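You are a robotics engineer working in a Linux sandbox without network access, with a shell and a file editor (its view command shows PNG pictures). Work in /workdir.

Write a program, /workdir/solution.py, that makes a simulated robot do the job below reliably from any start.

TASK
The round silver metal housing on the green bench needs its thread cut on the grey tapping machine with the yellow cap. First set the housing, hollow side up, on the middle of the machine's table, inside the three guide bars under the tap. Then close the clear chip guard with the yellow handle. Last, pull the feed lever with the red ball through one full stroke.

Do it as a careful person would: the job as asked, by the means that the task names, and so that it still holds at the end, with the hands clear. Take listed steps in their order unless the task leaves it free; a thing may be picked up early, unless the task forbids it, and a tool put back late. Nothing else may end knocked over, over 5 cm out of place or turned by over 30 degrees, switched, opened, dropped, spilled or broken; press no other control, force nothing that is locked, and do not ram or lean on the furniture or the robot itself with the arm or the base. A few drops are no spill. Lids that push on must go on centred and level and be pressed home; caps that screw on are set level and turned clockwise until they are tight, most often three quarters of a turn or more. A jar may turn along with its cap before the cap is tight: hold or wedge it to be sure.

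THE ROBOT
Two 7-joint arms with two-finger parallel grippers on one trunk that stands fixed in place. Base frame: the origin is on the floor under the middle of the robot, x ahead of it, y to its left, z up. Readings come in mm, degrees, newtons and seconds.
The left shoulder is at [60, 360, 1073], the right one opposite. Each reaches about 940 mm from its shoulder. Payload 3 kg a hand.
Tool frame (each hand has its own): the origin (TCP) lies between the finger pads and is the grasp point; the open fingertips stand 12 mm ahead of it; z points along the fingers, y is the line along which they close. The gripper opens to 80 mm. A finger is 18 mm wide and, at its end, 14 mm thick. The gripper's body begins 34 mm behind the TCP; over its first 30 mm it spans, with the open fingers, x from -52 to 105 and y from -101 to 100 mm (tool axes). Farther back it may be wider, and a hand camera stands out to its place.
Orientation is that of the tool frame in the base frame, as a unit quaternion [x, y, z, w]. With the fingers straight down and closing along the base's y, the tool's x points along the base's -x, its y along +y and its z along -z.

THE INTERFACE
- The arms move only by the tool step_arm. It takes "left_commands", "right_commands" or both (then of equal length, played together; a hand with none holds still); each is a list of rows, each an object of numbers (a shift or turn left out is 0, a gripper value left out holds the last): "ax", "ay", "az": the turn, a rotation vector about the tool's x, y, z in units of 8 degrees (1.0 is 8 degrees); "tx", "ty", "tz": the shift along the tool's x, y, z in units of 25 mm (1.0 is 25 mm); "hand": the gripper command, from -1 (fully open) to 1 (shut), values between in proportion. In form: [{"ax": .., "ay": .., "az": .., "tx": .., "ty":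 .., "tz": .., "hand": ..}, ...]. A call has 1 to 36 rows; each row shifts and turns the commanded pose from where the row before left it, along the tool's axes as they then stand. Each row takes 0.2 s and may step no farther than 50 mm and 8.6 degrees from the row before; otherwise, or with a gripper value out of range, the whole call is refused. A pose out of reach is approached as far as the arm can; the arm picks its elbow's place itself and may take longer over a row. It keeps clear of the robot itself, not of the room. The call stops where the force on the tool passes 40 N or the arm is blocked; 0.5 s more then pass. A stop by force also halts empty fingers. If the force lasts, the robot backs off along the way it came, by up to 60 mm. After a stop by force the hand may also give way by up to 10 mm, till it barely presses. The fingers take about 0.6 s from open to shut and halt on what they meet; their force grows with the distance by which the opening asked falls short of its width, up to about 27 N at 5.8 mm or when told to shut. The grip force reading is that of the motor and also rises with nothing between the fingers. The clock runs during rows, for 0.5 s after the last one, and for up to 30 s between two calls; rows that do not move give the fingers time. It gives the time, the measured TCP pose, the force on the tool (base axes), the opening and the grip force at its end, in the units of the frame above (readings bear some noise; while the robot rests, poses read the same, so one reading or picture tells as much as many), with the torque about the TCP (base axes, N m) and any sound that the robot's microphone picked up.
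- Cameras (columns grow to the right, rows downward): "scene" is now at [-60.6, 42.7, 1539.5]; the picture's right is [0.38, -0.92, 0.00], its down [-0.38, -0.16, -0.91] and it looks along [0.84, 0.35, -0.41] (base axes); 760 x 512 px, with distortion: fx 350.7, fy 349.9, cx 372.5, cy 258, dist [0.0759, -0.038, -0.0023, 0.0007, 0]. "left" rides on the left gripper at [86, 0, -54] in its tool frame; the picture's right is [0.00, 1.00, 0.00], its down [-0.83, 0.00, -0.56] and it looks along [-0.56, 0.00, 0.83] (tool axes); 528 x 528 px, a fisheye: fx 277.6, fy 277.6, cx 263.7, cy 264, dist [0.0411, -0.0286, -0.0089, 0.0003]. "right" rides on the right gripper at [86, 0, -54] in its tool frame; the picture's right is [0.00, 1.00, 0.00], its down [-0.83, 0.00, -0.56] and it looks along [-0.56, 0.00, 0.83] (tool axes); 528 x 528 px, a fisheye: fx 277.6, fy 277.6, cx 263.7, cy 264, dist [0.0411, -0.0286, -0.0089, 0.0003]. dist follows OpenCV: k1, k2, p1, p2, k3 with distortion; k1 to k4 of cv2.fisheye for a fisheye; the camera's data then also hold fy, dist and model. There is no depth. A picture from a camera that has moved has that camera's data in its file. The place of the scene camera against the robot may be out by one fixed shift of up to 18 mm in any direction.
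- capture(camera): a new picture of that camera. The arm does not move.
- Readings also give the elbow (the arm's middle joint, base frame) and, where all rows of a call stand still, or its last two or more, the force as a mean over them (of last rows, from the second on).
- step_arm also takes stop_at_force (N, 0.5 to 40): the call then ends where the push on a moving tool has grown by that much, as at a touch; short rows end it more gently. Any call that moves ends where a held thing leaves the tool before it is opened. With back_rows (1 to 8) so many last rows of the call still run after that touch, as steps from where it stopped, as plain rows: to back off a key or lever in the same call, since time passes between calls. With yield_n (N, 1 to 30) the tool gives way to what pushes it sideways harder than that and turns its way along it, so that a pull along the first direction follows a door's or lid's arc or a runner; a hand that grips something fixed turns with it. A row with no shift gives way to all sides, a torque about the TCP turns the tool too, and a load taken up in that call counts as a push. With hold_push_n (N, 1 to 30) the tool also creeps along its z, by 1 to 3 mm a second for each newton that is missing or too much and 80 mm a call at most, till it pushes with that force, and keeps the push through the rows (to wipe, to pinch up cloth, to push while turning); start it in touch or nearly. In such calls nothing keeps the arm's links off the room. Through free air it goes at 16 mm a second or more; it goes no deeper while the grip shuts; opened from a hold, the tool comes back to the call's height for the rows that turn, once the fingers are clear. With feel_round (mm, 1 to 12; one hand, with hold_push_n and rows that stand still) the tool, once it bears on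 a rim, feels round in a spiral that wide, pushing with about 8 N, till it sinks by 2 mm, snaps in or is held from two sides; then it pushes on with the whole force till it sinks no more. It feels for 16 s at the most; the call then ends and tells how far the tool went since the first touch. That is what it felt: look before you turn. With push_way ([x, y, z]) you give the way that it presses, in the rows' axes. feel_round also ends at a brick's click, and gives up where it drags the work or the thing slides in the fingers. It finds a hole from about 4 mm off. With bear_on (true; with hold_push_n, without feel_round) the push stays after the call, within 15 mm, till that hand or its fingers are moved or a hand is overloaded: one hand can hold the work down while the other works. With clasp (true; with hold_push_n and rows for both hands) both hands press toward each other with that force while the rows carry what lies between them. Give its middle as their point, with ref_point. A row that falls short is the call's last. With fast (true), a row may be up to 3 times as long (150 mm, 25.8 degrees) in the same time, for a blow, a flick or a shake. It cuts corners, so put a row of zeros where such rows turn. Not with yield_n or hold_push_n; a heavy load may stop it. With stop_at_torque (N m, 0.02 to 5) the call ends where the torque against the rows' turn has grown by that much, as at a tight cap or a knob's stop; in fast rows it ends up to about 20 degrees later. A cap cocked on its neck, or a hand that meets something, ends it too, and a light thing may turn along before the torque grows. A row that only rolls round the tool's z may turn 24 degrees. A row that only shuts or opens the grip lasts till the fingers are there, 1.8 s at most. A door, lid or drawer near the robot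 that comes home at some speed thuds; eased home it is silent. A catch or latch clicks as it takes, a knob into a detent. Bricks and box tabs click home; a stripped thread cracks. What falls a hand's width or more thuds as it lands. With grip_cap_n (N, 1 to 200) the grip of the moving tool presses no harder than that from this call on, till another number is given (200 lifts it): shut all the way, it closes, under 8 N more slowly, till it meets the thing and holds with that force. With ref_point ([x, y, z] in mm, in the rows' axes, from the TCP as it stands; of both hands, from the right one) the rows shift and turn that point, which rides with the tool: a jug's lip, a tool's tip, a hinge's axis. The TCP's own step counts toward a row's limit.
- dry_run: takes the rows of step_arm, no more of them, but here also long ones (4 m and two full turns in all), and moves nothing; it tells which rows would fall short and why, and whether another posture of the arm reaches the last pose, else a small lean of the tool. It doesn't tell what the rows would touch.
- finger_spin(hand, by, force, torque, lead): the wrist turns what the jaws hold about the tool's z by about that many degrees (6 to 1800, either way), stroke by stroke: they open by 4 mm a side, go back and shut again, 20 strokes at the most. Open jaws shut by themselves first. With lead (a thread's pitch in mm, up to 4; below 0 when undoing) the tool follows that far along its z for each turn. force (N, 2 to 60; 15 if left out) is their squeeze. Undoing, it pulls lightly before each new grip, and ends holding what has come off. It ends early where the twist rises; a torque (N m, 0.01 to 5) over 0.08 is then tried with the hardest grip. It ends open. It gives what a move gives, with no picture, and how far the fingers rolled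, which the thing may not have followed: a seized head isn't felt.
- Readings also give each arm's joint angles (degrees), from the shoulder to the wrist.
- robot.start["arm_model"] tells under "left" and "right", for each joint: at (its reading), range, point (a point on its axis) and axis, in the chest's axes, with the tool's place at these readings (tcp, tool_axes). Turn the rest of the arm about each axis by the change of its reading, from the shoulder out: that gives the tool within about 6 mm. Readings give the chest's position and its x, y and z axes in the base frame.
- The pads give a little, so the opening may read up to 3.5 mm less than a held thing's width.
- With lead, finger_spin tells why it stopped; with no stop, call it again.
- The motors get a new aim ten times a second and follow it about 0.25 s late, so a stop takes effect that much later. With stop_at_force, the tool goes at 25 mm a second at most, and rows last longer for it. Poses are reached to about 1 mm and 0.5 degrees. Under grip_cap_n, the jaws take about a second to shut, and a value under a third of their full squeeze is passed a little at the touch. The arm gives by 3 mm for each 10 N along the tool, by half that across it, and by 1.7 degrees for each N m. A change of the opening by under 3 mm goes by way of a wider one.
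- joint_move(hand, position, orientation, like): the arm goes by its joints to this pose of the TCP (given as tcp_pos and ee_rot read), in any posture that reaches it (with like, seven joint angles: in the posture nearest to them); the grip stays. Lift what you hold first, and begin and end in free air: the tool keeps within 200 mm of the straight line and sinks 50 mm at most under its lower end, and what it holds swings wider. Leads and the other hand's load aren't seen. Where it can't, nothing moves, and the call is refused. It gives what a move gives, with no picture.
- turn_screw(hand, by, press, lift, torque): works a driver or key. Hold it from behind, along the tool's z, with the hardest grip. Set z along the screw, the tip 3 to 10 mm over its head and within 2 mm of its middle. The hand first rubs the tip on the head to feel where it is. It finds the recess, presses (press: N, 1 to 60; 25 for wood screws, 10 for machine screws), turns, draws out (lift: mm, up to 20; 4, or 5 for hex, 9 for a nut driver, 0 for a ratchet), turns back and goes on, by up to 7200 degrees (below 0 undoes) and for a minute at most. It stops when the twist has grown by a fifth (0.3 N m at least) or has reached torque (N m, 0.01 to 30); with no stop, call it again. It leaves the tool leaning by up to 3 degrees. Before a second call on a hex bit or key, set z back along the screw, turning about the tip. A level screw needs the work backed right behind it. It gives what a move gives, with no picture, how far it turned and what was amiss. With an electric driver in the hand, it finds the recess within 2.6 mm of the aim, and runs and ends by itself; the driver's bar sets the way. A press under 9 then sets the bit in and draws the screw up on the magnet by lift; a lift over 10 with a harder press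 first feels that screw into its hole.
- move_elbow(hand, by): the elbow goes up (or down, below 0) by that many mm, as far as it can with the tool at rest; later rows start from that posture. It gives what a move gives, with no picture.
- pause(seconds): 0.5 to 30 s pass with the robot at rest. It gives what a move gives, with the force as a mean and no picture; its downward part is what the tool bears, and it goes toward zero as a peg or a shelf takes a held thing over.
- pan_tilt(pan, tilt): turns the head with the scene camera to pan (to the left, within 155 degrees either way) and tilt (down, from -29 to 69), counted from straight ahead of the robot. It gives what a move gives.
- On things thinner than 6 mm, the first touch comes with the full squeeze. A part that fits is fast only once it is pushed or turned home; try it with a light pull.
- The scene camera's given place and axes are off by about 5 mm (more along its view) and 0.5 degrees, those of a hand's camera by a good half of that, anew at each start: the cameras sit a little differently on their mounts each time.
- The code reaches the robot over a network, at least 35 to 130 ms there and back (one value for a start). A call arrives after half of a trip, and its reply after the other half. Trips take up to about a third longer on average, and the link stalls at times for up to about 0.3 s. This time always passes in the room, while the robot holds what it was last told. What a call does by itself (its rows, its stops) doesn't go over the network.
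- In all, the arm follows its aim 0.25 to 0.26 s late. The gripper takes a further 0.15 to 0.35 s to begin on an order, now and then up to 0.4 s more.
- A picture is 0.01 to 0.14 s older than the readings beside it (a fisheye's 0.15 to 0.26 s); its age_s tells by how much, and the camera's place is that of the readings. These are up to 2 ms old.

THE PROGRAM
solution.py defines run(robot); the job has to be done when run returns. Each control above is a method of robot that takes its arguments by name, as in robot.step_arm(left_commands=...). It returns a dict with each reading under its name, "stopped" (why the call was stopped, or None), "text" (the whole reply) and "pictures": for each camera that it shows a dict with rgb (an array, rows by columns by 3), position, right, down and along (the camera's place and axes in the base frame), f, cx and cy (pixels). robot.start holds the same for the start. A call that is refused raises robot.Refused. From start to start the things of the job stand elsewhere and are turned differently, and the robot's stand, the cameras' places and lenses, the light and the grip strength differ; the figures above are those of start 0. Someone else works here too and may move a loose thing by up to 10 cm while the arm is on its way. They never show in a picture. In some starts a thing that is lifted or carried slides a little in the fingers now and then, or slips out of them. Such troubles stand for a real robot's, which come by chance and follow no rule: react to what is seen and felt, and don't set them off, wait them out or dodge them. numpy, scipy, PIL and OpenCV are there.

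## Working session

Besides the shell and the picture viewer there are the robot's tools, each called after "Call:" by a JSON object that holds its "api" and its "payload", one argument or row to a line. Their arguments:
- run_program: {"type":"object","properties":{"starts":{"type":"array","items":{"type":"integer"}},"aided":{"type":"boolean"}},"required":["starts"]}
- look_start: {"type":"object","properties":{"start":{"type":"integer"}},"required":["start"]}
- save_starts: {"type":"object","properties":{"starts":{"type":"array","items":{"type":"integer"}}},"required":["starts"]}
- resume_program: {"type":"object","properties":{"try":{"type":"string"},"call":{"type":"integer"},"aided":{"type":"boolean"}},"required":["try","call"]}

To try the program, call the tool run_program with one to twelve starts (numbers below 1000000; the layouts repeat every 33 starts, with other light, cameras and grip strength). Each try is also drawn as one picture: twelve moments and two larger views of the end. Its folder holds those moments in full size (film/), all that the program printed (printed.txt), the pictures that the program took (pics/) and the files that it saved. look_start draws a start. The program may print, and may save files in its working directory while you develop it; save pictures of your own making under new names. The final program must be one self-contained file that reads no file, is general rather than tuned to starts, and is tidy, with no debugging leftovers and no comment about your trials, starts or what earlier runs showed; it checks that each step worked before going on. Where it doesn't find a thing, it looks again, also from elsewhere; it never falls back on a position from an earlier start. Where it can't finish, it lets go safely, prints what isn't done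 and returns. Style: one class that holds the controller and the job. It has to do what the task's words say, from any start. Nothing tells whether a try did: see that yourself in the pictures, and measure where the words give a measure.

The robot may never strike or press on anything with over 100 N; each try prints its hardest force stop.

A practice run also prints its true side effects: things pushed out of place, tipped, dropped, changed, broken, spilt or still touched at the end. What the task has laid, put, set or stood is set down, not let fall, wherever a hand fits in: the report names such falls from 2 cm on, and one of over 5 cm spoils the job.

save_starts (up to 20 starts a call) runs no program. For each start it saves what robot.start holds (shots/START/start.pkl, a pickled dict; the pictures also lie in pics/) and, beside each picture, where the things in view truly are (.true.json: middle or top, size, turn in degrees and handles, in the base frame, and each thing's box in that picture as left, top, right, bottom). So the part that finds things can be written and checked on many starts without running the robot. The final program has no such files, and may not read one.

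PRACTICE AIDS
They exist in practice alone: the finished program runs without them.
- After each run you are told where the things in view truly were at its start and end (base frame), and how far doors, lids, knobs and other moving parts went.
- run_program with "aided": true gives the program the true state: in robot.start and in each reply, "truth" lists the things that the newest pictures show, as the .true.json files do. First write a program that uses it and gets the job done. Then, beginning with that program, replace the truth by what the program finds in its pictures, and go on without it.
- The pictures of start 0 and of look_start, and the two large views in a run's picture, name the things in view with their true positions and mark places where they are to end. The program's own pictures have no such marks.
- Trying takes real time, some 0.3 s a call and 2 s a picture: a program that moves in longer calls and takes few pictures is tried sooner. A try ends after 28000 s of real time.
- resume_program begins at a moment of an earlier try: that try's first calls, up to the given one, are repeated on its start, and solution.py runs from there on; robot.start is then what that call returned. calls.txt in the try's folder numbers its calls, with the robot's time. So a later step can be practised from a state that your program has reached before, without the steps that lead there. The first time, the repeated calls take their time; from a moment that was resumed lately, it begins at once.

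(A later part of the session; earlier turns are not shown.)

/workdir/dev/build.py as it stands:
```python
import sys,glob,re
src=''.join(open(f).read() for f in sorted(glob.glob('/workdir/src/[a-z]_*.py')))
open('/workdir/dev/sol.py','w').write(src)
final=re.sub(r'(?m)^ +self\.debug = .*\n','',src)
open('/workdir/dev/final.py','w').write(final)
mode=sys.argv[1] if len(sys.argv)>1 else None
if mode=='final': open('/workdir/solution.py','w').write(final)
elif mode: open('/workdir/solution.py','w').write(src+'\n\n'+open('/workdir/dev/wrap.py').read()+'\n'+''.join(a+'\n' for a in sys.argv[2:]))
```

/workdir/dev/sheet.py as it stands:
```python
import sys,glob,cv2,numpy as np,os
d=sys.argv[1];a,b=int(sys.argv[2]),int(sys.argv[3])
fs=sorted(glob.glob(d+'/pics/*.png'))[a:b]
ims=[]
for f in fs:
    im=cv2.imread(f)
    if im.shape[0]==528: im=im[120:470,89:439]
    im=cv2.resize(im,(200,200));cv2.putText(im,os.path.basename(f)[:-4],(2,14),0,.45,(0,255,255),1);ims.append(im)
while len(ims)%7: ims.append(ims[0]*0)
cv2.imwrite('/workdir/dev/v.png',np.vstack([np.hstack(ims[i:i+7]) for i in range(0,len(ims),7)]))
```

View /workdir/dev/v.png

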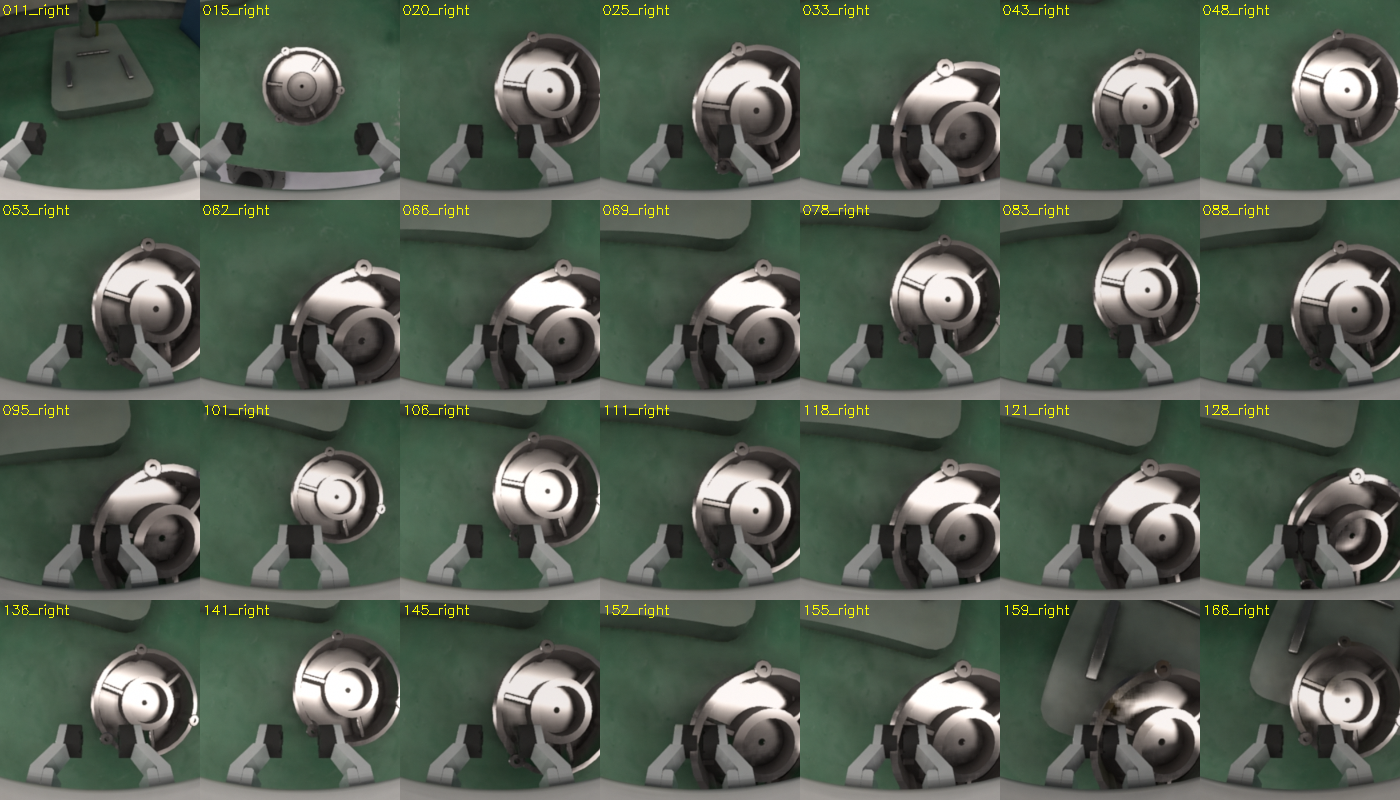

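Call:
{"api": "run_program", "payload": {
  "starts": [20,21,22,23,24,25,26,27,28,29]
}}

```text
start 20: the program ran to its end; ended at 231 s after 115 calls; force stops 0; side effects: none; picture: runs/022_start20/film.png
truly, at the start (base frame, mm): bare bearing housing middle [616.0, -246.0, 820.0], turned 57.0 degrees; tapping machine table top [875.0, -50.0, 835.0], turned 180.0 degrees; tapping machine chip guard middle [756.0, -50.0, 1083.0], turned to 100.0 degrees (shut 0.0, open 100.0); tapping machine feed lever middle [876.0, -120.0, 1227.0], turned to -0.0 degrees (shut 0.0, open 100.0)
truly, at the end (base frame, mm): bare bearing housing middle [875.0, -50.0, 855.0], turned 69.0 degrees; tapping machine table top [875.0, -50.0, 835.0], turned 180.0 degrees; tapping machine chip guard middle [805.0, -50.0, 1006.0], turned to -0.0 degrees (shut 0.0, open 100.0); tapping machine feed lever middle [876.0, -120.0, 1227.0], turned to -0.0 degrees (shut 0.0, open 100.0); varnish oven temp dial middle [732.0, 435.0, 1178.0], turned to 0.0 degrees (shut 0.0, open 270.0)
truly, parts that move: tapping machine chip guard turns from 0 (shut) to 100 (open) degrees: 100 at the start, -0 to 100 on the way, -0 at the end; tapping machine feed lever turns from 0 (shut) to 100 (open) degrees: -0 at the start, -0 to 89.7 on the way, -0 at the end; varnish oven temp dial turns from 0 (shut) to 270 (open) degrees: 0 at the start, 0 to 0 on the way, 0 at the end; tapping machine quill slides from 0 (shut) to 85 (open) mm: -0 at the start, -0 to 75.1 on the way, 0 at the end; tapping machine power switch turns from 0 (shut) to 90 (open) degrees: 90 at the start, 90 to 90 on the way, 90 at the end; tapping machine tap turns from 0 (shut) to 360 (open)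 degrees: 0 at the start, 0 to 145920 on the way, 145920 at the end; blow-off cabinet power switch turns from 0 (shut) to 90 (open) degrees: 0 at the start, 0 to 0 on the way, 0 at the end; blow-off cabinet door turns from 0 (shut) to 105 (open) degrees: 0 at the start, 0 to 0 on the way, 0 at the end
The housing is on the table, the guard is shut and the lever was pulled.

start 21: the program ran to its end; ended at 240 s after 116 calls; force stops 0; side effects: none; picture: runs/022_start21/film.png
truly, at the start (base frame, mm): bare bearing housing middle [623.0, -273.0, 820.0], turned -98.0 degrees; tapping machine table top [875.0, 50.0, 835.0], turned 180.0 degrees; tapping machine chip guard middle [756.0, 50.0, 1083.0], turned to 100.0 degrees (shut 0.0, open 100.0); tapping machine feed lever middle [876.0, -20.0, 1227.0], turned to -0.0 degrees (shut 0.0, open 100.0)
truly, at the end (base frame, mm): bare bearing housing middle [874.0, 51.0, 855.0], turned -91.0 degrees; tapping machine table top [875.0, 50.0, 835.0], turned 180.0 degrees; tapping machine chip guard middle [805.0, 50.0, 1006.0], turned to -0.0 degrees (shut 0.0, open 100.0); tapping machine feed lever middle [876.0, -20.0, 1227.0], turned to -0.0 degrees (shut 0.0, open 100.0); varnish oven temp dial middle [732.0, 535.0, 1178.0], turned to 0.0 degrees (shut 0.0, open 270.0)
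truly, parts that move: tapping machine chip guard turns from 0 (shut) to 100 (open) degrees: 100 at the start, -0 to 100 on the way, -0 at the end; tapping machine feed lever turns from 0 (shut) to 100 (open) degrees: -0 at the start, -0 to 89.7 on the way, -0 at the end; varnish oven temp dial turns from 0 (shut) to 270 (open) degrees: 0 at the start, 0 to 0 on the way, 0 at the end; tapping machine quill slides from 0 (shut) to 85 (open) mm: -0 at the start, -0 to 75.1 on the way, 0 at the end; tapping machine power switch turns from 0 (shut) to 90 (open) degrees: 90 at the start, 90 to 90 on the way, 90 at the end; tapping machine tap turns from 0 (shut) to 360 (open) degrees: 0 at the start, 0 to 147595 on the way, 147595 at the end; blow-off cabinet power switch turns from 0 (shut) to 90 (open) degrees: 0 at the start, 0 to 0 on the way, 0 at the end; blow-off cabinet door turns from 0 (shut) to 105 (open) degrees: 0 at the start, 0 to 0 on the way, 0 at the end
The housing is on the table, the guard is shut and the lever was pulled.

start 22: the program ran to its end; ended at 252 s after 119 calls; force stops 0; side effects: none; picture: runs/022_start22/film.png
truly, at the start (base frame, mm): bare bearing housing middle [644.0, -94.0, 820.0], turned 37.0 degrees; tapping machine table top [875.0, 50.0, 835.0], turned 180.0 degrees; tapping machine chip guard middle [756.0, 50.0, 1083.0], turned to 100.0 degrees (shut 0.0, open 100.0); tapping machine feed lever middle [876.0, -20.0, 1227.0], turned to -0.0 degrees (shut 0.0, open 100.0)
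truly, at the end (base frame, mm): bare bearing housing middle [875.0, 49.0, 855.0], turned -63.0 degrees; tapping machine table top [875.0, 50.0, 835.0], turned 180.0 degrees; tapping machine chip guard middle [805.0, 50.0, 1006.0], turned to -0.0 degrees (shut 0.0, open 100.0); tapping machine feed lever middle [876.0, -20.0, 1227.0], turned to -0.0 degrees (shut 0.0, open 100.0); varnish oven temp dial middle [732.0, 535.0, 1178.0], turned to 0.0 degrees (shut 0.0, open 270.0)
truly, parts that move: tapping machine chip guard turns from 0 (shut) to 100 (open) degrees: 100 at the start, -0 to 100 on the way, -0 at the end; tapping machine feed lever turns from 0 (shut) to 100 (open) degrees: -0 at the start, -0 to 89.7 on the way, -0 at the end; varnish oven temp dial turns from 0 (shut) to 270 (open) degrees: 0 at the start, 0 to 0 on the way, 0 at the end; tapping machine power switch turns from 0 (shut) to 90 (open) degrees: 90 at the start, 90 to 90 on the way, 90 at the end; tapping machine quill slides from 0 (shut) to 85 (open) mm: -0 at the start, -0 to 75.1 on the way, 0 at the end; tapping machine tap turns from 0 (shut) to 360 (open) degrees: 0 at the start, 0 to 150310 on the way, 150310 at the end; blow-off cabinet power switch turns from 0 (shut) to 90 (open) degrees: 0 at the start, 0 to 0 on the way, 0 at the end
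The housing is on the table, the guard is shut and the lever was pulled.

start 23: the program ran to its end; ended at 286 s after 83 calls; force stops 0; side effects: none; picture: runs/022_start23/film.png
truly, at the start (base frame, mm): bare bearing housing middle [613.0, -343.0, 820.0], turned 118.0 degrees; tapping machine table top [875.0, -50.0, 835.0], turned -180.0 degrees; tapping machine chip guard middle [756.0, -50.0, 1083.0], turned to 100.0 degrees (shut 0.0, open 100.0); tapping machine feed lever middle [876.0, -120.0, 1227.0], turned to -0.0 degrees (shut 0.0, open 100.0)
truly, at the end (base frame, mm): bare bearing housing middle [875.0, -44.0, 855.0], turned -95.0 degrees; tapping machine table top [875.0, -50.0, 835.0], turned -180.0 degrees; tapping machine chip guard middle [756.0, -50.0, 1083.0], turned to 100.0 degrees (shut 0.0, open 100.0); tapping machine feed lever middle [876.0, -120.0, 1227.0], turned to -0.0 degrees (shut 0.0, open 100.0); varnish oven temp dial middle [732.0, 435.0, 1178.0], turned to 0.0 degrees (shut 0.0, open 270.0)
truly, parts that move: tapping machine chip guard turns from 0 (shut) to 100 (open) degrees: 100 at the start, 100 to 100 on the way, 100 at the end; tapping machine feed lever turns from 0 (shut) to 100 (open) degrees: -0 at the start, -0 to -0 on the way, -0 at the end; varnish oven temp dial turns from 0 (shut) to 270 (open) degrees: 0 at the start, 0 to 0 on the way, 0 at the end; tapping machine quill slides from 0 (shut) to 85 (open) mm: -0 at the start, -0 to -0 on the way, -0 at the end; tapping machine tap turns from 0 (shut) to 360 (open) degrees: 0 at the start, 0 to 0 on the way, 0 at the end; blow-off cabinet power switch turns from 0 (shut) to 90 (open) degrees: 0 at the start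, 0 to 0 on the way, 0 at the end; tapping machine power switch turns from 0 (shut) to 90 (open) degrees: 90 at the start, 90 to 90 on the way, 90 at the end; blow-off cabinet door turns from 0 (shut) to 105 (open) degrees: 0 at the start, 0 to 0 on the way, 0 at the end
Not done: setting the housing on the table, closing the guard, pulling the lever (no arm has a clear way to the housing).

start 24: the program ran to its end; ended at 239 s after 110 calls; force stops 0; side effects: none; picture: runs/022_start24/film.png
truly, at the start (base frame, mm): bare bearing housing middle [541.0, -298.0, 820.0], turned 133.0 degrees; tapping machine table top [875.0, -150.0, 835.0], turned -180.0 degrees; tapping machine chip guard middle [756.0, -150.0, 1083.0], turned to 100.0 degrees (shut 0.0, open 100.0); tapping machine feed lever middle [876.0, -220.0, 1227.0], turned to -0.0 degrees (shut 0.0, open 100.0)
truly, at the end (base frame, mm): bare bearing housing middle [875.0, -150.0, 855.0], turned 129.0 degrees; tapping machine table top [875.0, -150.0, 835.0], turned -180.0 degrees; tapping machine chip guard middle [805.0, -150.0, 1006.0], turned to -0.0 degrees (shut 0.0, open 100.0); tapping machine feed lever middle [876.0, -220.0, 1227.0], turned to -0.0 degrees (shut 0.0, open 100.0); varnish oven temp dial middle [732.0, 335.0, 1178.0], turned to 0.0 degrees (shut 0.0, open 270.0)
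truly, parts that move: tapping machine chip guard turns from 0 (shut) to 100 (open) degrees: 100 at the start, -0 to 100 on the way, -0 at the end; tapping machine feed lever turns from 0 (shut) to 100 (open) degrees: -0 at the start, -0 to 89.6 on the way, -0 at the end; varnish oven temp dial turns from 0 (shut) to 270 (open) degrees: 0 at the start, 0 to 0 on the way, 0 at the end; tapping machine quill slides from 0 (shut) to 85 (open) mm: -0 at the start, -0 to 75.1 on the way, 0 at the end; tapping machine power switch turns from 0 (shut) to 90 (open) degrees: 90 at the start, 90 to 90 on the way, 90 at the end; tapping machine tap turns from 0 (shut) to 360 (open) degrees: 0 at the start, 0 to 146462 on the way, 146462 at the end; blow-off cabinet power switch turns from 0 (shut) to 90 (open) degrees: 0 at the start, 0 to 0 on the way, 0 at the end
The housing is on the table, the guard is shut and the lever was pulled.

start 25: the program ran to its end; ended at 224 s after 115 calls; force stops 0; side effects: none; picture: runs/022_start25/film.png
truly, at the start (base frame, mm): bare bearing housing middle [860.0, -225.0, 820.0], turned 32.0 degrees; tapping machine table top [937.0, -442.0, 835.0], turned 135.0 degrees; tapping machine chip guard middle [853.0, -358.0, 1083.0], turned to 100.0 degrees (shut 0.0, open 100.0); tapping machine feed lever middle [889.0, -492.0, 1227.0], turned to -0.0 degrees (shut 0.0, open 100.0); blow-off cabinet power switch middle [493.0, -712.0, 1138.0], turned to 0.0 degrees (shut 0.0, open 90.0)
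truly, at the end (base frame, mm): bare bearing housing middle [938.0, -443.0, 855.0], turned 33.0 degrees; tapping machine table top [937.0, -442.0, 835.0], turned 135.0 degrees; tapping machine chip guard middle [887.0, -393.0, 1006.0], turned to -0.0 degrees (shut 0.0, open 100.0); tapping machine feed lever middle [889.0, -492.0, 1227.0], turned to -0.0 degrees (shut 0.0, open 100.0); blow-off cabinet power switch middle [493.0, -712.0, 1138.0], turned to 0.0 degrees (shut 0.0, open 90.0)
truly, parts that move: tapping machine chip guard turns from 0 (shut) to 100 (open) degrees: 100 at the start, -0 to 100 on the way, -0 at the end; tapping machine feed lever turns from 0 (shut) to 100 (open) degrees: -0 at the start, -0 to 89.7 on the way, -0 at the end; blow-off cabinet power switch turns from 0 (shut) to 90 (open) degrees: 0 at the start, 0 to 0 on the way, 0 at the end; tapping machine quill slides from 0 (shut) to 85 (open) mm: -0 at the start, -0 to 75.1 on the way, 0 at the end; tapping machine power switch turns from 0 (shut) to 90 (open) degrees: 90 at the start, 90 to 90 on the way, 90 at the end; tapping machine tap turns from 0 (shut) to 360 (open) degrees: 0 at the start, 0 to 143214 on the way, 143214 at the end
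The housing is on the table, the guard is shut and the lever was pulled.

start 26: the program ran to its end; ended at 226 s after 113 calls; force stops 0; side effects: none; picture: runs/022_start26/film.png
truly, at the start (base frame, mm): bare bearing housing middle [685.0, 9.0, 820.0], turned -140.0 degrees; tapping machine table top [875.0, 250.0, 835.0], turned 180.0 degrees; tapping machine chip guard middle [757.0, 250.0, 1083.0], turned to 100.0 degrees (shut 0.0, open 100.0); tapping machine feed lever middle [876.0, 180.0, 1227.0], turned to -0.0 degrees (shut 0.0, open 100.0)
truly, at the end (base frame, mm): bare bearing housing middle [875.0, 249.0, 855.0], turned -138.0 degrees; tapping machine table top [875.0, 250.0, 835.0], turned 180.0 degrees; tapping machine chip guard middle [805.0, 250.0, 1006.0], turned to -0.0 degrees (shut 0.0, open 100.0); tapping machine feed lever middle [876.0, 180.0, 1227.0], turned to -0.0 degrees (shut 0.0, open 100.0)
truly, parts that move: tapping machine chip guard turns from 0 (shut) to 100 (open) degrees: 100 at the start, -0 to 100 on the way, -0 at the end; tapping machine feed lever turns from 0 (shut) to 100 (open) degrees: -0 at the start, -0 to 89.7 on the way, -0 at the end; tapping machine power switch turns from 0 (shut) to 90 (open) degrees: 90 at the start, 90 to 90 on the way, 90 at the end; tapping machine quill slides from 0 (shut) to 85 (open) mm: -0 at the start, -0 to 75.1 on the way, 0 at the end; tapping machine tap turns from 0 (shut) to 360 (open) degrees: 0 at the start, 0 to 130766 on the way, 130766 at the end; blow-off cabinet power switch turns from 0 (shut) to 90 (open) degrees: 0 at the start, 0 to 0 on the way, 0 at the end; blow-off cabinet door turns from 0 (shut) to 105 (open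) degrees: 0 at the start, 0 to 0 on the way, 0 at the end; varnish oven temp dial turns from 0 (shut) to 270 (open) degrees: 0 at the start, 0 to 0 on the way, 0 at the end
The housing is on the table, the guard is shut and the lever was pulled.

start 27: the program ran to its end; ended at 210 s after 73 calls; force stops 0; side effects: none; picture: runs/022_start27/film.png
truly, at the start (base frame, mm): bare bearing housing middle [660.0, -174.0, 820.0], turned 62.0 degrees; tapping machine table top [925.0, -100.0, 835.0], turned -180.0 degrees; tapping machine chip guard middle [806.0, -100.0, 1083.0], turned to 100.0 degrees (shut 0.0, open 100.0); tapping machine feed lever middle [926.0, -170.0, 1227.0], turned to -0.0 degrees (shut 0.0, open 100.0)
truly, at the end (base frame, mm): bare bearing housing middle [925.0, -94.0, 855.0], turned 72.0 degrees; tapping machine table top [925.0, -100.0, 835.0], turned -180.0 degrees; tapping machine chip guard middle [806.0, -100.0, 1083.0], turned to 100.0 degrees (shut 0.0, open 100.0); tapping machine feed lever middle [926.0, -170.0, 1227.0], turned to -0.0 degrees (shut 0.0, open 100.0)
truly, parts that move: tapping machine chip guard turns from 0 (shut) to 100 (open) degrees: 100 at the start, 100 to 100 on the way, 100 at the end; tapping machine feed lever turns from 0 (shut) to 100 (open) degrees: -0 at the start, -0 to -0 on the way, -0 at the end; tapping machine quill slides from 0 (shut) to 85 (open) mm: -0 at the start, -0 to -0 on the way, -0 at the end; tapping machine power switch turns from 0 (shut) to 90 (open) degrees: 90 at the start, 90 to 90 on the way, 90 at the end; tapping machine tap turns from 0 (shut) to 360 (open) degrees: 0 at the start, 0 to 0 on the way, 0 at the end
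Not done: setting the housing on the table, closing the guard, pulling the lever (no arm has a clear way to the housing).

start 28: the program ran to its end; ended at 224 s after 113 calls; force stops 0; side effects: none; picture: runs/022_start28/film.png
truly, at the start (base frame, mm): bare bearing housing middle [677.0, 102.0, 820.0], turned -31.0 degrees; tapping machine table top [875.0, 100.0, 835.0], turned 180.0 degrees; tapping machine chip guard middle [756.0, 100.0, 1083.0], turned to 100.0 degrees (shut 0.0, open 100.0); tapping machine feed lever middle [876.0, 30.0, 1227.0], turned to -0.0 degrees (shut 0.0, open 100.0); tapping machine power switch middle [832.0, 263.0, 1107.0], turned to 90.0 degrees (shut 0.0, open 90.0)
truly, at the end (base frame, mm): bare bearing housing middle [876.0, 101.0, 855.0], turned -64.0 degrees; tapping machine chip guard middle [805.0, 100.0, 1006.0], turned to -0.0 degrees (shut 0.0, open 100.0); tapping machine feed lever middle [876.0, 30.0, 1227.0], turned to -0.0 degrees (shut 0.0, open 100.0)
truly, parts that move: tapping machine chip guard turns from 0 (shut) to 100 (open) degrees: 100 at the start, -0 to 100 on the way, -0 at the end; tapping machine feed lever turns from 0 (shut) to 100 (open) degrees: -0 at the start, -0 to 89.6 on the way, -0 at the end; tapping machine power switch turns from 0 (shut) to 90 (open) degrees: 90 at the start, 90 to 90 on the way, 90 at the end; tapping machine quill slides from 0 (shut) to 85 (open) mm: -0 at the start, -0 to 75.1 on the way, 0 at the end; tapping machine tap turns from 0 (shut) to 360 (open) degrees: 0 at the start, 0 to 135329 on the way, 135329 at the end; blow-off cabinet power switch turns from 0 (shut) to 90 (open) degrees: 0 at the start, 0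 to 0 on the way, 0 at the end; varnish oven temp dial turns from 0 (shut) to 270 (open) degrees: 0 at the start, 0 to 0 on the way, 0 at the end
The housing is on the table, the guard is shut and the lever was pulled.

start 29: the program ran to its end; ended at 241 s after 115 calls; force stops 0; side effects: none; picture: runs/022_start29/film.png
truly, at the start (base frame, mm): bare bearing housing middle [593.0, -58.0, 820.0], turned 31.0 degrees; tapping machine table top [925.0, 100.0, 835.0], turned -180.0 degrees; tapping machine chip guard middle [806.0, 100.0, 1083.0], turned to 100.0 degrees (shut 0.0, open 100.0); tapping machine feed lever middle [926.0, 30.0, 1227.0], turned to -0.0 degrees (shut 0.0, open 100.0)
truly, at the end (base frame, mm): bare bearing housing middle [925.0, 100.0, 855.0], turned 1.0 degrees; tapping machine chip guard middle [855.0, 100.0, 1006.0], turned to -0.0 degrees (shut 0.0, open 100.0); tapping machine feed lever middle [926.0, 30.0, 1227.0], turned to -0.0 degrees (shut 0.0, open 100.0)
truly, parts that move: tapping machine chip guard turns from 0 (shut) to 100 (open) degrees: 100 at the start, -0 to 100 on the way, -0 at the end; tapping machine feed lever turns from 0 (shut) to 100 (open) degrees: -0 at the start, -0 to 89.7 on the way, -0 at the end; tapping machine power switch turns from 0 (shut) to 90 (open) degrees: 90 at the start, 90 to 90 on the way, 90 at the end; tapping machine quill slides from 0 (shut) to 85 (open) mm: -0 at the start, -0 to 75.1 on the way, 0 at the end; tapping machine tap turns from 0 (shut) to 360 (open) degrees: 0 at the start, 0 to 151987 on the way, 151987 at the end; blow-off cabinet power switch turns from 0 (shut) to 90 (open) degrees: 0 at the start, 0 to 0 on the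 way, 0 at the end; blow-off cabinet door turns from 0 (shut) to 105 (open) degrees: 0 at the start, 0 to 0 on the way, 0 at the end; varnish oven temp dial turns from 0 (shut) to 270 (open) degrees: 0 at the start, 0 to 0 on the way, 0 at the end
The housing is on the table, the guard is shut and the lever was pulled.
```

```bash
cd /workdir && cp solution.py dev/final_v1.py; ls runs/022_start23/pics/*.png | wc -l; ls runs/022_start27/pics/*.png | wc -l; python3 dev/sheet.py runs/022_start23 8 22; cp dev/v.png dev/v1.png; python3 dev/sheet.py runs/022_start27 8 22; python3 -c "
import cv2,numpy as np
cv2.imwrite('dev/v.png',np.vstack([cv2.imread('dev/v1.png'),cv2.imread('dev/v.png')]))"; python3 dev/build.py dev "TRUE=0"
```

```text
23
21
```

View /workdir/dev/v.png

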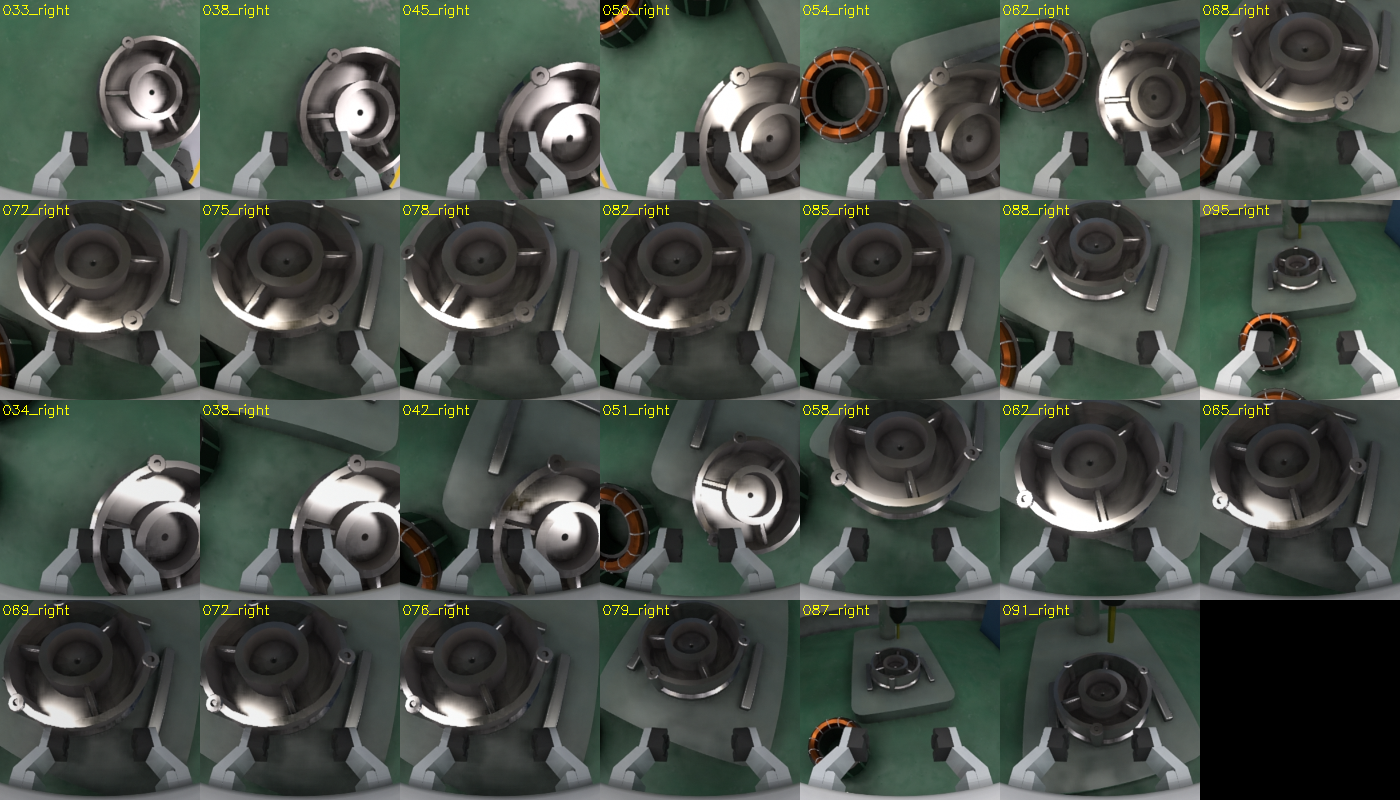

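Call:
{"api": "run_program", "payload": {
  "starts": [23,27],
  "aided": true
}}

```text
start 23: the program ran to its end; ended at 376 s after 144 calls; force stops 0; side effects: none; picture: runs/023_start23/film.png
truly, at the start (base frame, mm): bare bearing housing middle [613.0, -343.0, 820.0], turned 118.0 degrees; tapping machine table top [875.0, -50.0, 835.0], turned -180.0 degrees; tapping machine chip guard middle [756.0, -50.0, 1083.0], turned to 100.0 degrees (shut 0.0, open 100.0); tapping machine feed lever middle [876.0, -120.0, 1227.0], turned to -0.0 degrees (shut 0.0, open 100.0)
truly, at the end (base frame, mm): bare bearing housing middle [876.0, -49.0, 855.0], turned -132.0 degrees; tapping machine table top [875.0, -50.0, 835.0], turned -180.0 degrees; tapping machine chip guard middle [805.0, -50.0, 1006.0], turned to -0.0 degrees (shut 0.0, open 100.0); tapping machine feed lever middle [876.0, -120.0, 1227.0], turned to -0.0 degrees (shut 0.0, open 100.0); varnish oven temp dial middle [732.0, 435.0, 1178.0], turned to 0.0 degrees (shut 0.0, open 270.0)
truly, parts that move: tapping machine chip guard turns from 0 (shut) to 100 (open) degrees: 100 at the start, -0 to 100 on the way, -0 at the end; tapping machine feed lever turns from 0 (shut) to 100 (open) degrees: -0 at the start, -0 to 89.7 on the way, -0 at the end; varnish oven temp dial turns from 0 (shut) to 270 (open) degrees: 0 at the start, 0 to 0 on the way, 0 at the end; tapping machine quill slides from 0 (shut) to 85 (open) mm: -0 at the start, -0 to 75.1 on the way, 0 at the end; tapping machine tap turns from 0 (shut) to 360 (open) degrees: 0 at the start, 0 to 145507 on the way, 145507 at the end; blow-off cabinet power switch turns from 0 (shut) to 90 (open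) degrees: 0 at the start, 0 to 0 on the way, 0 at the end; tapping machine power switch turns from 0 (shut) to 90 (open) degrees: 90 at the start, 90 to 90 on the way, 90 at the end; blow-off cabinet door turns from 0 (shut) to 105 (open) degrees: 0 at the start, 0 to 0 on the way, 0 at the end
The housing is on the table, the guard is shut and the lever was pulled.

start 27: the program ran to its end; ended at 208 s after 72 calls; force stops 0; side effects: none; picture: runs/023_start27/film.png
truly, at the start (base frame, mm): bare bearing housing middle [660.0, -174.0, 820.0], turned 62.0 degrees; tapping machine table top [925.0, -100.0, 835.0], turned -180.0 degrees; tapping machine chip guard middle [806.0, -100.0, 1083.0], turned to 100.0 degrees (shut 0.0, open 100.0); tapping machine feed lever middle [926.0, -170.0, 1227.0], turned to -0.0 degrees (shut 0.0, open 100.0)
truly, at the end (base frame, mm): bare bearing housing middle [925.0, -94.0, 855.0], turned 72.0 degrees; tapping machine table top [925.0, -100.0, 835.0], turned -180.0 degrees; tapping machine chip guard middle [806.0, -100.0, 1083.0], turned to 100.0 degrees (shut 0.0, open 100.0); tapping machine feed lever middle [926.0, -170.0, 1227.0], turned to -0.0 degrees (shut 0.0, open 100.0)
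truly, parts that move: tapping machine chip guard turns from 0 (shut) to 100 (open) degrees: 100 at the start, 100 to 100 on the way, 100 at the end; tapping machine feed lever turns from 0 (shut) to 100 (open) degrees: -0 at the start, -0 to -0 on the way, -0 at the end; tapping machine quill slides from 0 (shut) to 85 (open) mm: -0 at the start, -0 to -0 on the way, -0 at the end; tapping machine power switch turns from 0 (shut) to 90 (open) degrees: 90 at the start, 90 to 90 on the way, 90 at the end; tapping machine tap turns from 0 (shut) to 360 (open) degrees: 0 at the start, 0 to 0 on the way, 0 at the end
Not done: setting the housing on the table, closing the guard, pulling the lever (no arm has a clear way to the housing).
```

```bash
cd /workdir && for s in 23 27; do sed -n '/release at/,$p' runs/023_start$s/log.txt | grep -v "lever\|lamp\|guard\|stroke" | cut -c1-185; echo; done
```

```text
 37   release at [234.  197.5  62.7] trueH [255. 228.   5.] lug 35 tilt 0
 40   p09 housing 1.24 [254.3 229.    5. ] lean 0.0 err [ 0.4  0.3 -0. ] tilt 0 lugs 34.0 35 coils [296 -76 160 -76]
 42 swing right [ 2.5  1.5  0.2  0.  -1.1  1.   2.2] 172.8
 43 swing right [-1.3 -2.2 -0.1  0.1  1.2 -2.2 -0.1] 174.8
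 45 BEGIN the housing right r-3/40 r-3/47 r-3/36 r-3/36 r-3/44 lX lX lX hd -34>66 tilt 41 q [ -55.   81.   85.  132. -124.   96.  -68.] dq 6 t 181.5
 47   p10 rim 1.31 [254.5 229.1   5. ] lean 0.0 err [ 0.6  0.4 -0. ] tilt 0 tcp [260.2 162.7  45.1] w 24.0
 51   p11 rim 1.33 [254.7 229.2   5. ] lean 0.0 err [ 0.8  0.5 -0. ] tilt 0 tcp [243.8 179.5  23.5] w 24.0
 54   shut 3.9 at [227.4 190.    0.7] trueH [255. 228.   5.] lug 35 tilt 0
 57   p12 rim 1.05 [255.7 232.   17.8] lean 0.4 err [ 0.7  0.3 -0.2] tilt 0 tcp [228.1 192.8  13.9] w 3.9
 60   p13 rim 0.99 [174.8 132.9  80.7] lean 0.3 err [-0.4  0.5 -0.3] tilt 0 tcp [219.5 115.9  77. ] w 3.9
 63   p14 rim 0.93 [60.8  2.6 80.5] lean 0.5 err [ 0.1  0.5 -0.5] tilt 0 tcp [105.4 -14.4  76.6] w 3.9
 65   STOP stopped in row 12 (right hand): the force on the tool change (array([105.9, -12. ,  36.1]), array([-0.2,  0.1, -1.8]))
 66   release at [105.8 -12.1  36.2] trueH [62.  4. 40.] lug 19 tilt 0
 70   p15 table True 1.08 err [-0.3  0.7] 0.1
 70   p15 housing 1.18 [61.7  3.9 40. ] lean 0.0 err [ 0.4  0.6 -0. ] tilt 0 lugs 18.0 19 coils [296 -76 160 -76]
 72 BEGIN the housing on the table right r9/7 hd 20>20 tilt 56 q [ -43.   73.   72.  109. -141.   38.  -98.] dq 2 t 237.0
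 75   p16 rim 1.24 [62.   3.7 40. ] lean 0.0 err [ 0.7  0.5 -0. ] tilt 0 tcp [135.7  29.9  26.3] w 43.5
 78   p17 rim 1.26 [39.1  4.7 40. ] lean 0.0 err [-0.2  0.4 -0. ] tilt 0 tcp [98.2 27.8 25.6] w 43.6
 81   p18 rim 1.21 [15.9  2.7 40. ] lean 0.0 err [ 0.5  0.4 -0. ] tilt 0 tcp [74.6 24.8 26. ] w 43.7
 84   p19 rim 1.27 [ 6.  -0.1 40. ] lean 0.0 err [-0.3  0.5 -0. ] tilt 0 tcp [65.  21.3 25.6] w 43.7
 87   p20 rim 1.23 [-0.1 -0.9 40. ] lean 0.0 err [ 0.6  0.8 -0. ] tilt 0 tcp [58.8 21.6 25.5] w 43.7
 90   p21 table True 1.13 err [0.5 0.2] -0.2
 90   p21 housing 1.12 [-0.5 -0.4 40. ] lean 0.0 err [ 1.   0.8 -0. ] tilt 0 lugs 18.0 19 coils [296 -76 160 -76]
 92   shut 0.0 at [112.7  -0.3 303.9] trueH [-1. -1. 40.] lug 19 tilt 0
 95   STOP stopped in row 25 (right hand): the force on the tool change (array([106. ,  -0.4, 158.8]), array([ 0.5, -0.5, -0.9]))
103   shut 35.7 at [ 23.2  69.9 488.5] trueH [-1. -1. 40.] lug 19 tilt 0
144 swing right [-1.  -0.1  0.2  0.4  0.1 -0.7 -0.5] 376.4

 34   release at [ 95.5 -47.9  36.4] trueH [78. -2. 41.] lug 97 tilt 1
 38   p09 table True 1.19 err [-0.5 -0.1] 0.2
 38   p09 housing 1.2 [78.3 -2.9 40. ] lean 0.0 err [-0.2  0.2 -0. ] tilt 0 lugs 95.0 97 coils [ 160 -132  292 -132]
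 40 BEGIN the housing on the table right r21/7 hd 20>20 tilt 56 q [ -45.   75.   71.  104. -139.   33. -104.] dq 1 t 84.2
 43   p10 rim 1.24 [78.4 -2.4 40. ] lean 0.0 err [-0.1  0.7 -0. ] tilt 0 tcp [151.6  24.   25.9] w 43.6
 46   p11 rim 1.23 [47.2 -3.8 40. ] lean 0.0 err [ 0.7  0.2 -0. ] tilt 0 tcp [105.1  26.2  26.2] w 43.6
 49   p12 rim 1.18 [19.3 -5.9 40. ] lean 0.0 err [-0.2  0.  -0. ] tilt 0 tcp [76.3 28.1 26.6] w 43.6
 52   p13 rim 1.19 [ 9.4 -5.6 40. ] lean 0.0 err [-0.1  0.3 -0. ] tilt 0 tcp [65.6 33.4 26.2] w 43.9
 55   p14 rim 1.13 [ 3.9 -5.5 40. ] lean 0.0 err [ 0.3  0.4 -0. ] tilt 0 tcp [59.5 36.2 26.4] w 44.0
 58   p15 rim 1.21 [ 0.3 -5.9 40. ] lean 0.0 err [-0.2  0.  -0. ] tilt 0 tcp [55.3 37.5 26.4] w 43.7
 61   p16 table True 1.14 err [-0.2 -0.5] -0.0
 61   p16 housing 1.16 [ 0.  -5.9 40. ] lean 0.0 err [-0.2 -0.4 -0. ] tilt 0 lugs 102.0 103 coils [ 160 -132  292 -132]
 63 swing right [ 0.9  0.6  0.  -0.1 -0.4  0.3  0.9] 152.0
 64 swing right [-1.2 -3.4 -0.7 -0.2  2.1 -2.8  0.3] 155.1
 65 BEGIN a view of the table right r30/2 hd -11>-11 tilt 78 q [ -31.   61.   76.  120. -148.   86.  -65.] dq 4 t 158.3
 67   p17 table True 1.45 err [-0.8 -0.1] 0.0
 68 BEGIN a view of the housing right r23/14 hd -11>-11 tilt 74 q [ -16.   72.   60.   83. -151.   63.  -69.] dq 5 t 168.0
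 70   p18 table True 0.97 err [-0.6 -0.2] 0.1
 70   p18 housing 1.16 [ 0.2 -6.  40. ] lean 0.0 err [-0.4 -0.2 -0. ] tilt 0 lugs 102.0 103 coils [ 292 -132  156 -140]
 72 swing right [ 2.6  1.6  0.2 -0.1 -1.3  0.9  1.8] 208.2
```

```bash
cd /workdir && sed -n '8,/release at/p' runs/023_start23/log.txt | cut -c1-205
```

```text
  6 BEGIN a view of the table right r30/2 hd -9>-9 tilt 78 q [ -26.   61.   77.  121. -146.   91.  -64.] dq 3 t 21.1
  8   p02 table True 1.45 err [0.3 0.1] -0.2
  9 BEGIN a view of the housing right r30/0 hd 1>1 tilt 34 q [ -95.   65.   92.  145. -105.   50. -117.] dq 1 t 28.7
 11   p03 housing 1.33 [260.7 294.1   5. ] lean 0.0 err [-0.   0.4 -0. ] tilt 0 lugs 28.0 29 coils [296 -76 160 -76]
 13 BEGIN the housing right r30/74 hd -12>-12 tilt 30 q [ -91.   65.   83.  142. -111.   54. -104.] dq 0 t 63.9
 15   p04 rim 0.3 None trueH [266. 234.   5.] lug 30 tilt 0 tcp [299.5 335.   51. ] w 24.1
 18   p05 housing 1.39 [265.  235.3   5. ] lean 0.0 err [ 0.1  0.5 -0. ] tilt 0 lugs 29.0 30 coils [296 -76 160 -76]
 20 swing right [ 1.4  0.9  0.1  0.1 -0.7  0.6  1. ] 104.1
 21 swing right [-0.2 -0.2 -0.   0.1 -0.2 -0.2  0.2] 106.1
 23 BEGIN the housing right rX rX rX rX rX lX lX lX r-3/56 r-3/56 r-3/40 r-3/43 r-3/52 lX lX lX hd -34>66 tilt 41 q [ -52.   53.   77.  132. -109.   74.  -58.] dq 34 t 113.9
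 25   p06 rim 1.31 [265.  235.1   5. ] lean 0.0 err [ 0.1  0.3 -0. ] tilt 0 tcp [272.  170.5  46. ] w 24.1
 29   p07 rim 1.31 [265.2 235.1   5. ] lean 0.0 err [ 0.3  0.3 -0. ] tilt 0 tcp [252.7 184.4  22.2] w 24.1
 32   shut 3.6 at [236.  195.7   0.3] trueH [262. 236.   5.] lug 34 tilt 0
 35   p08 rim 1.11 [260.3 237.2  16.9] lean 0.1 err [ 0.4  0.5 -0.1] tilt 0 tcp [234.8 196.4  12.6] w 3.6
 36   STOP stopped in row 5 (right hand): the held thing left the tool; (array([234.1, 197.7,  62.6]), array([-0.3, -0.4,  0.1]))
 37   release at [234.  197.5  62.7] trueH [255. 228.   5.] lug 35 tilt 0
```

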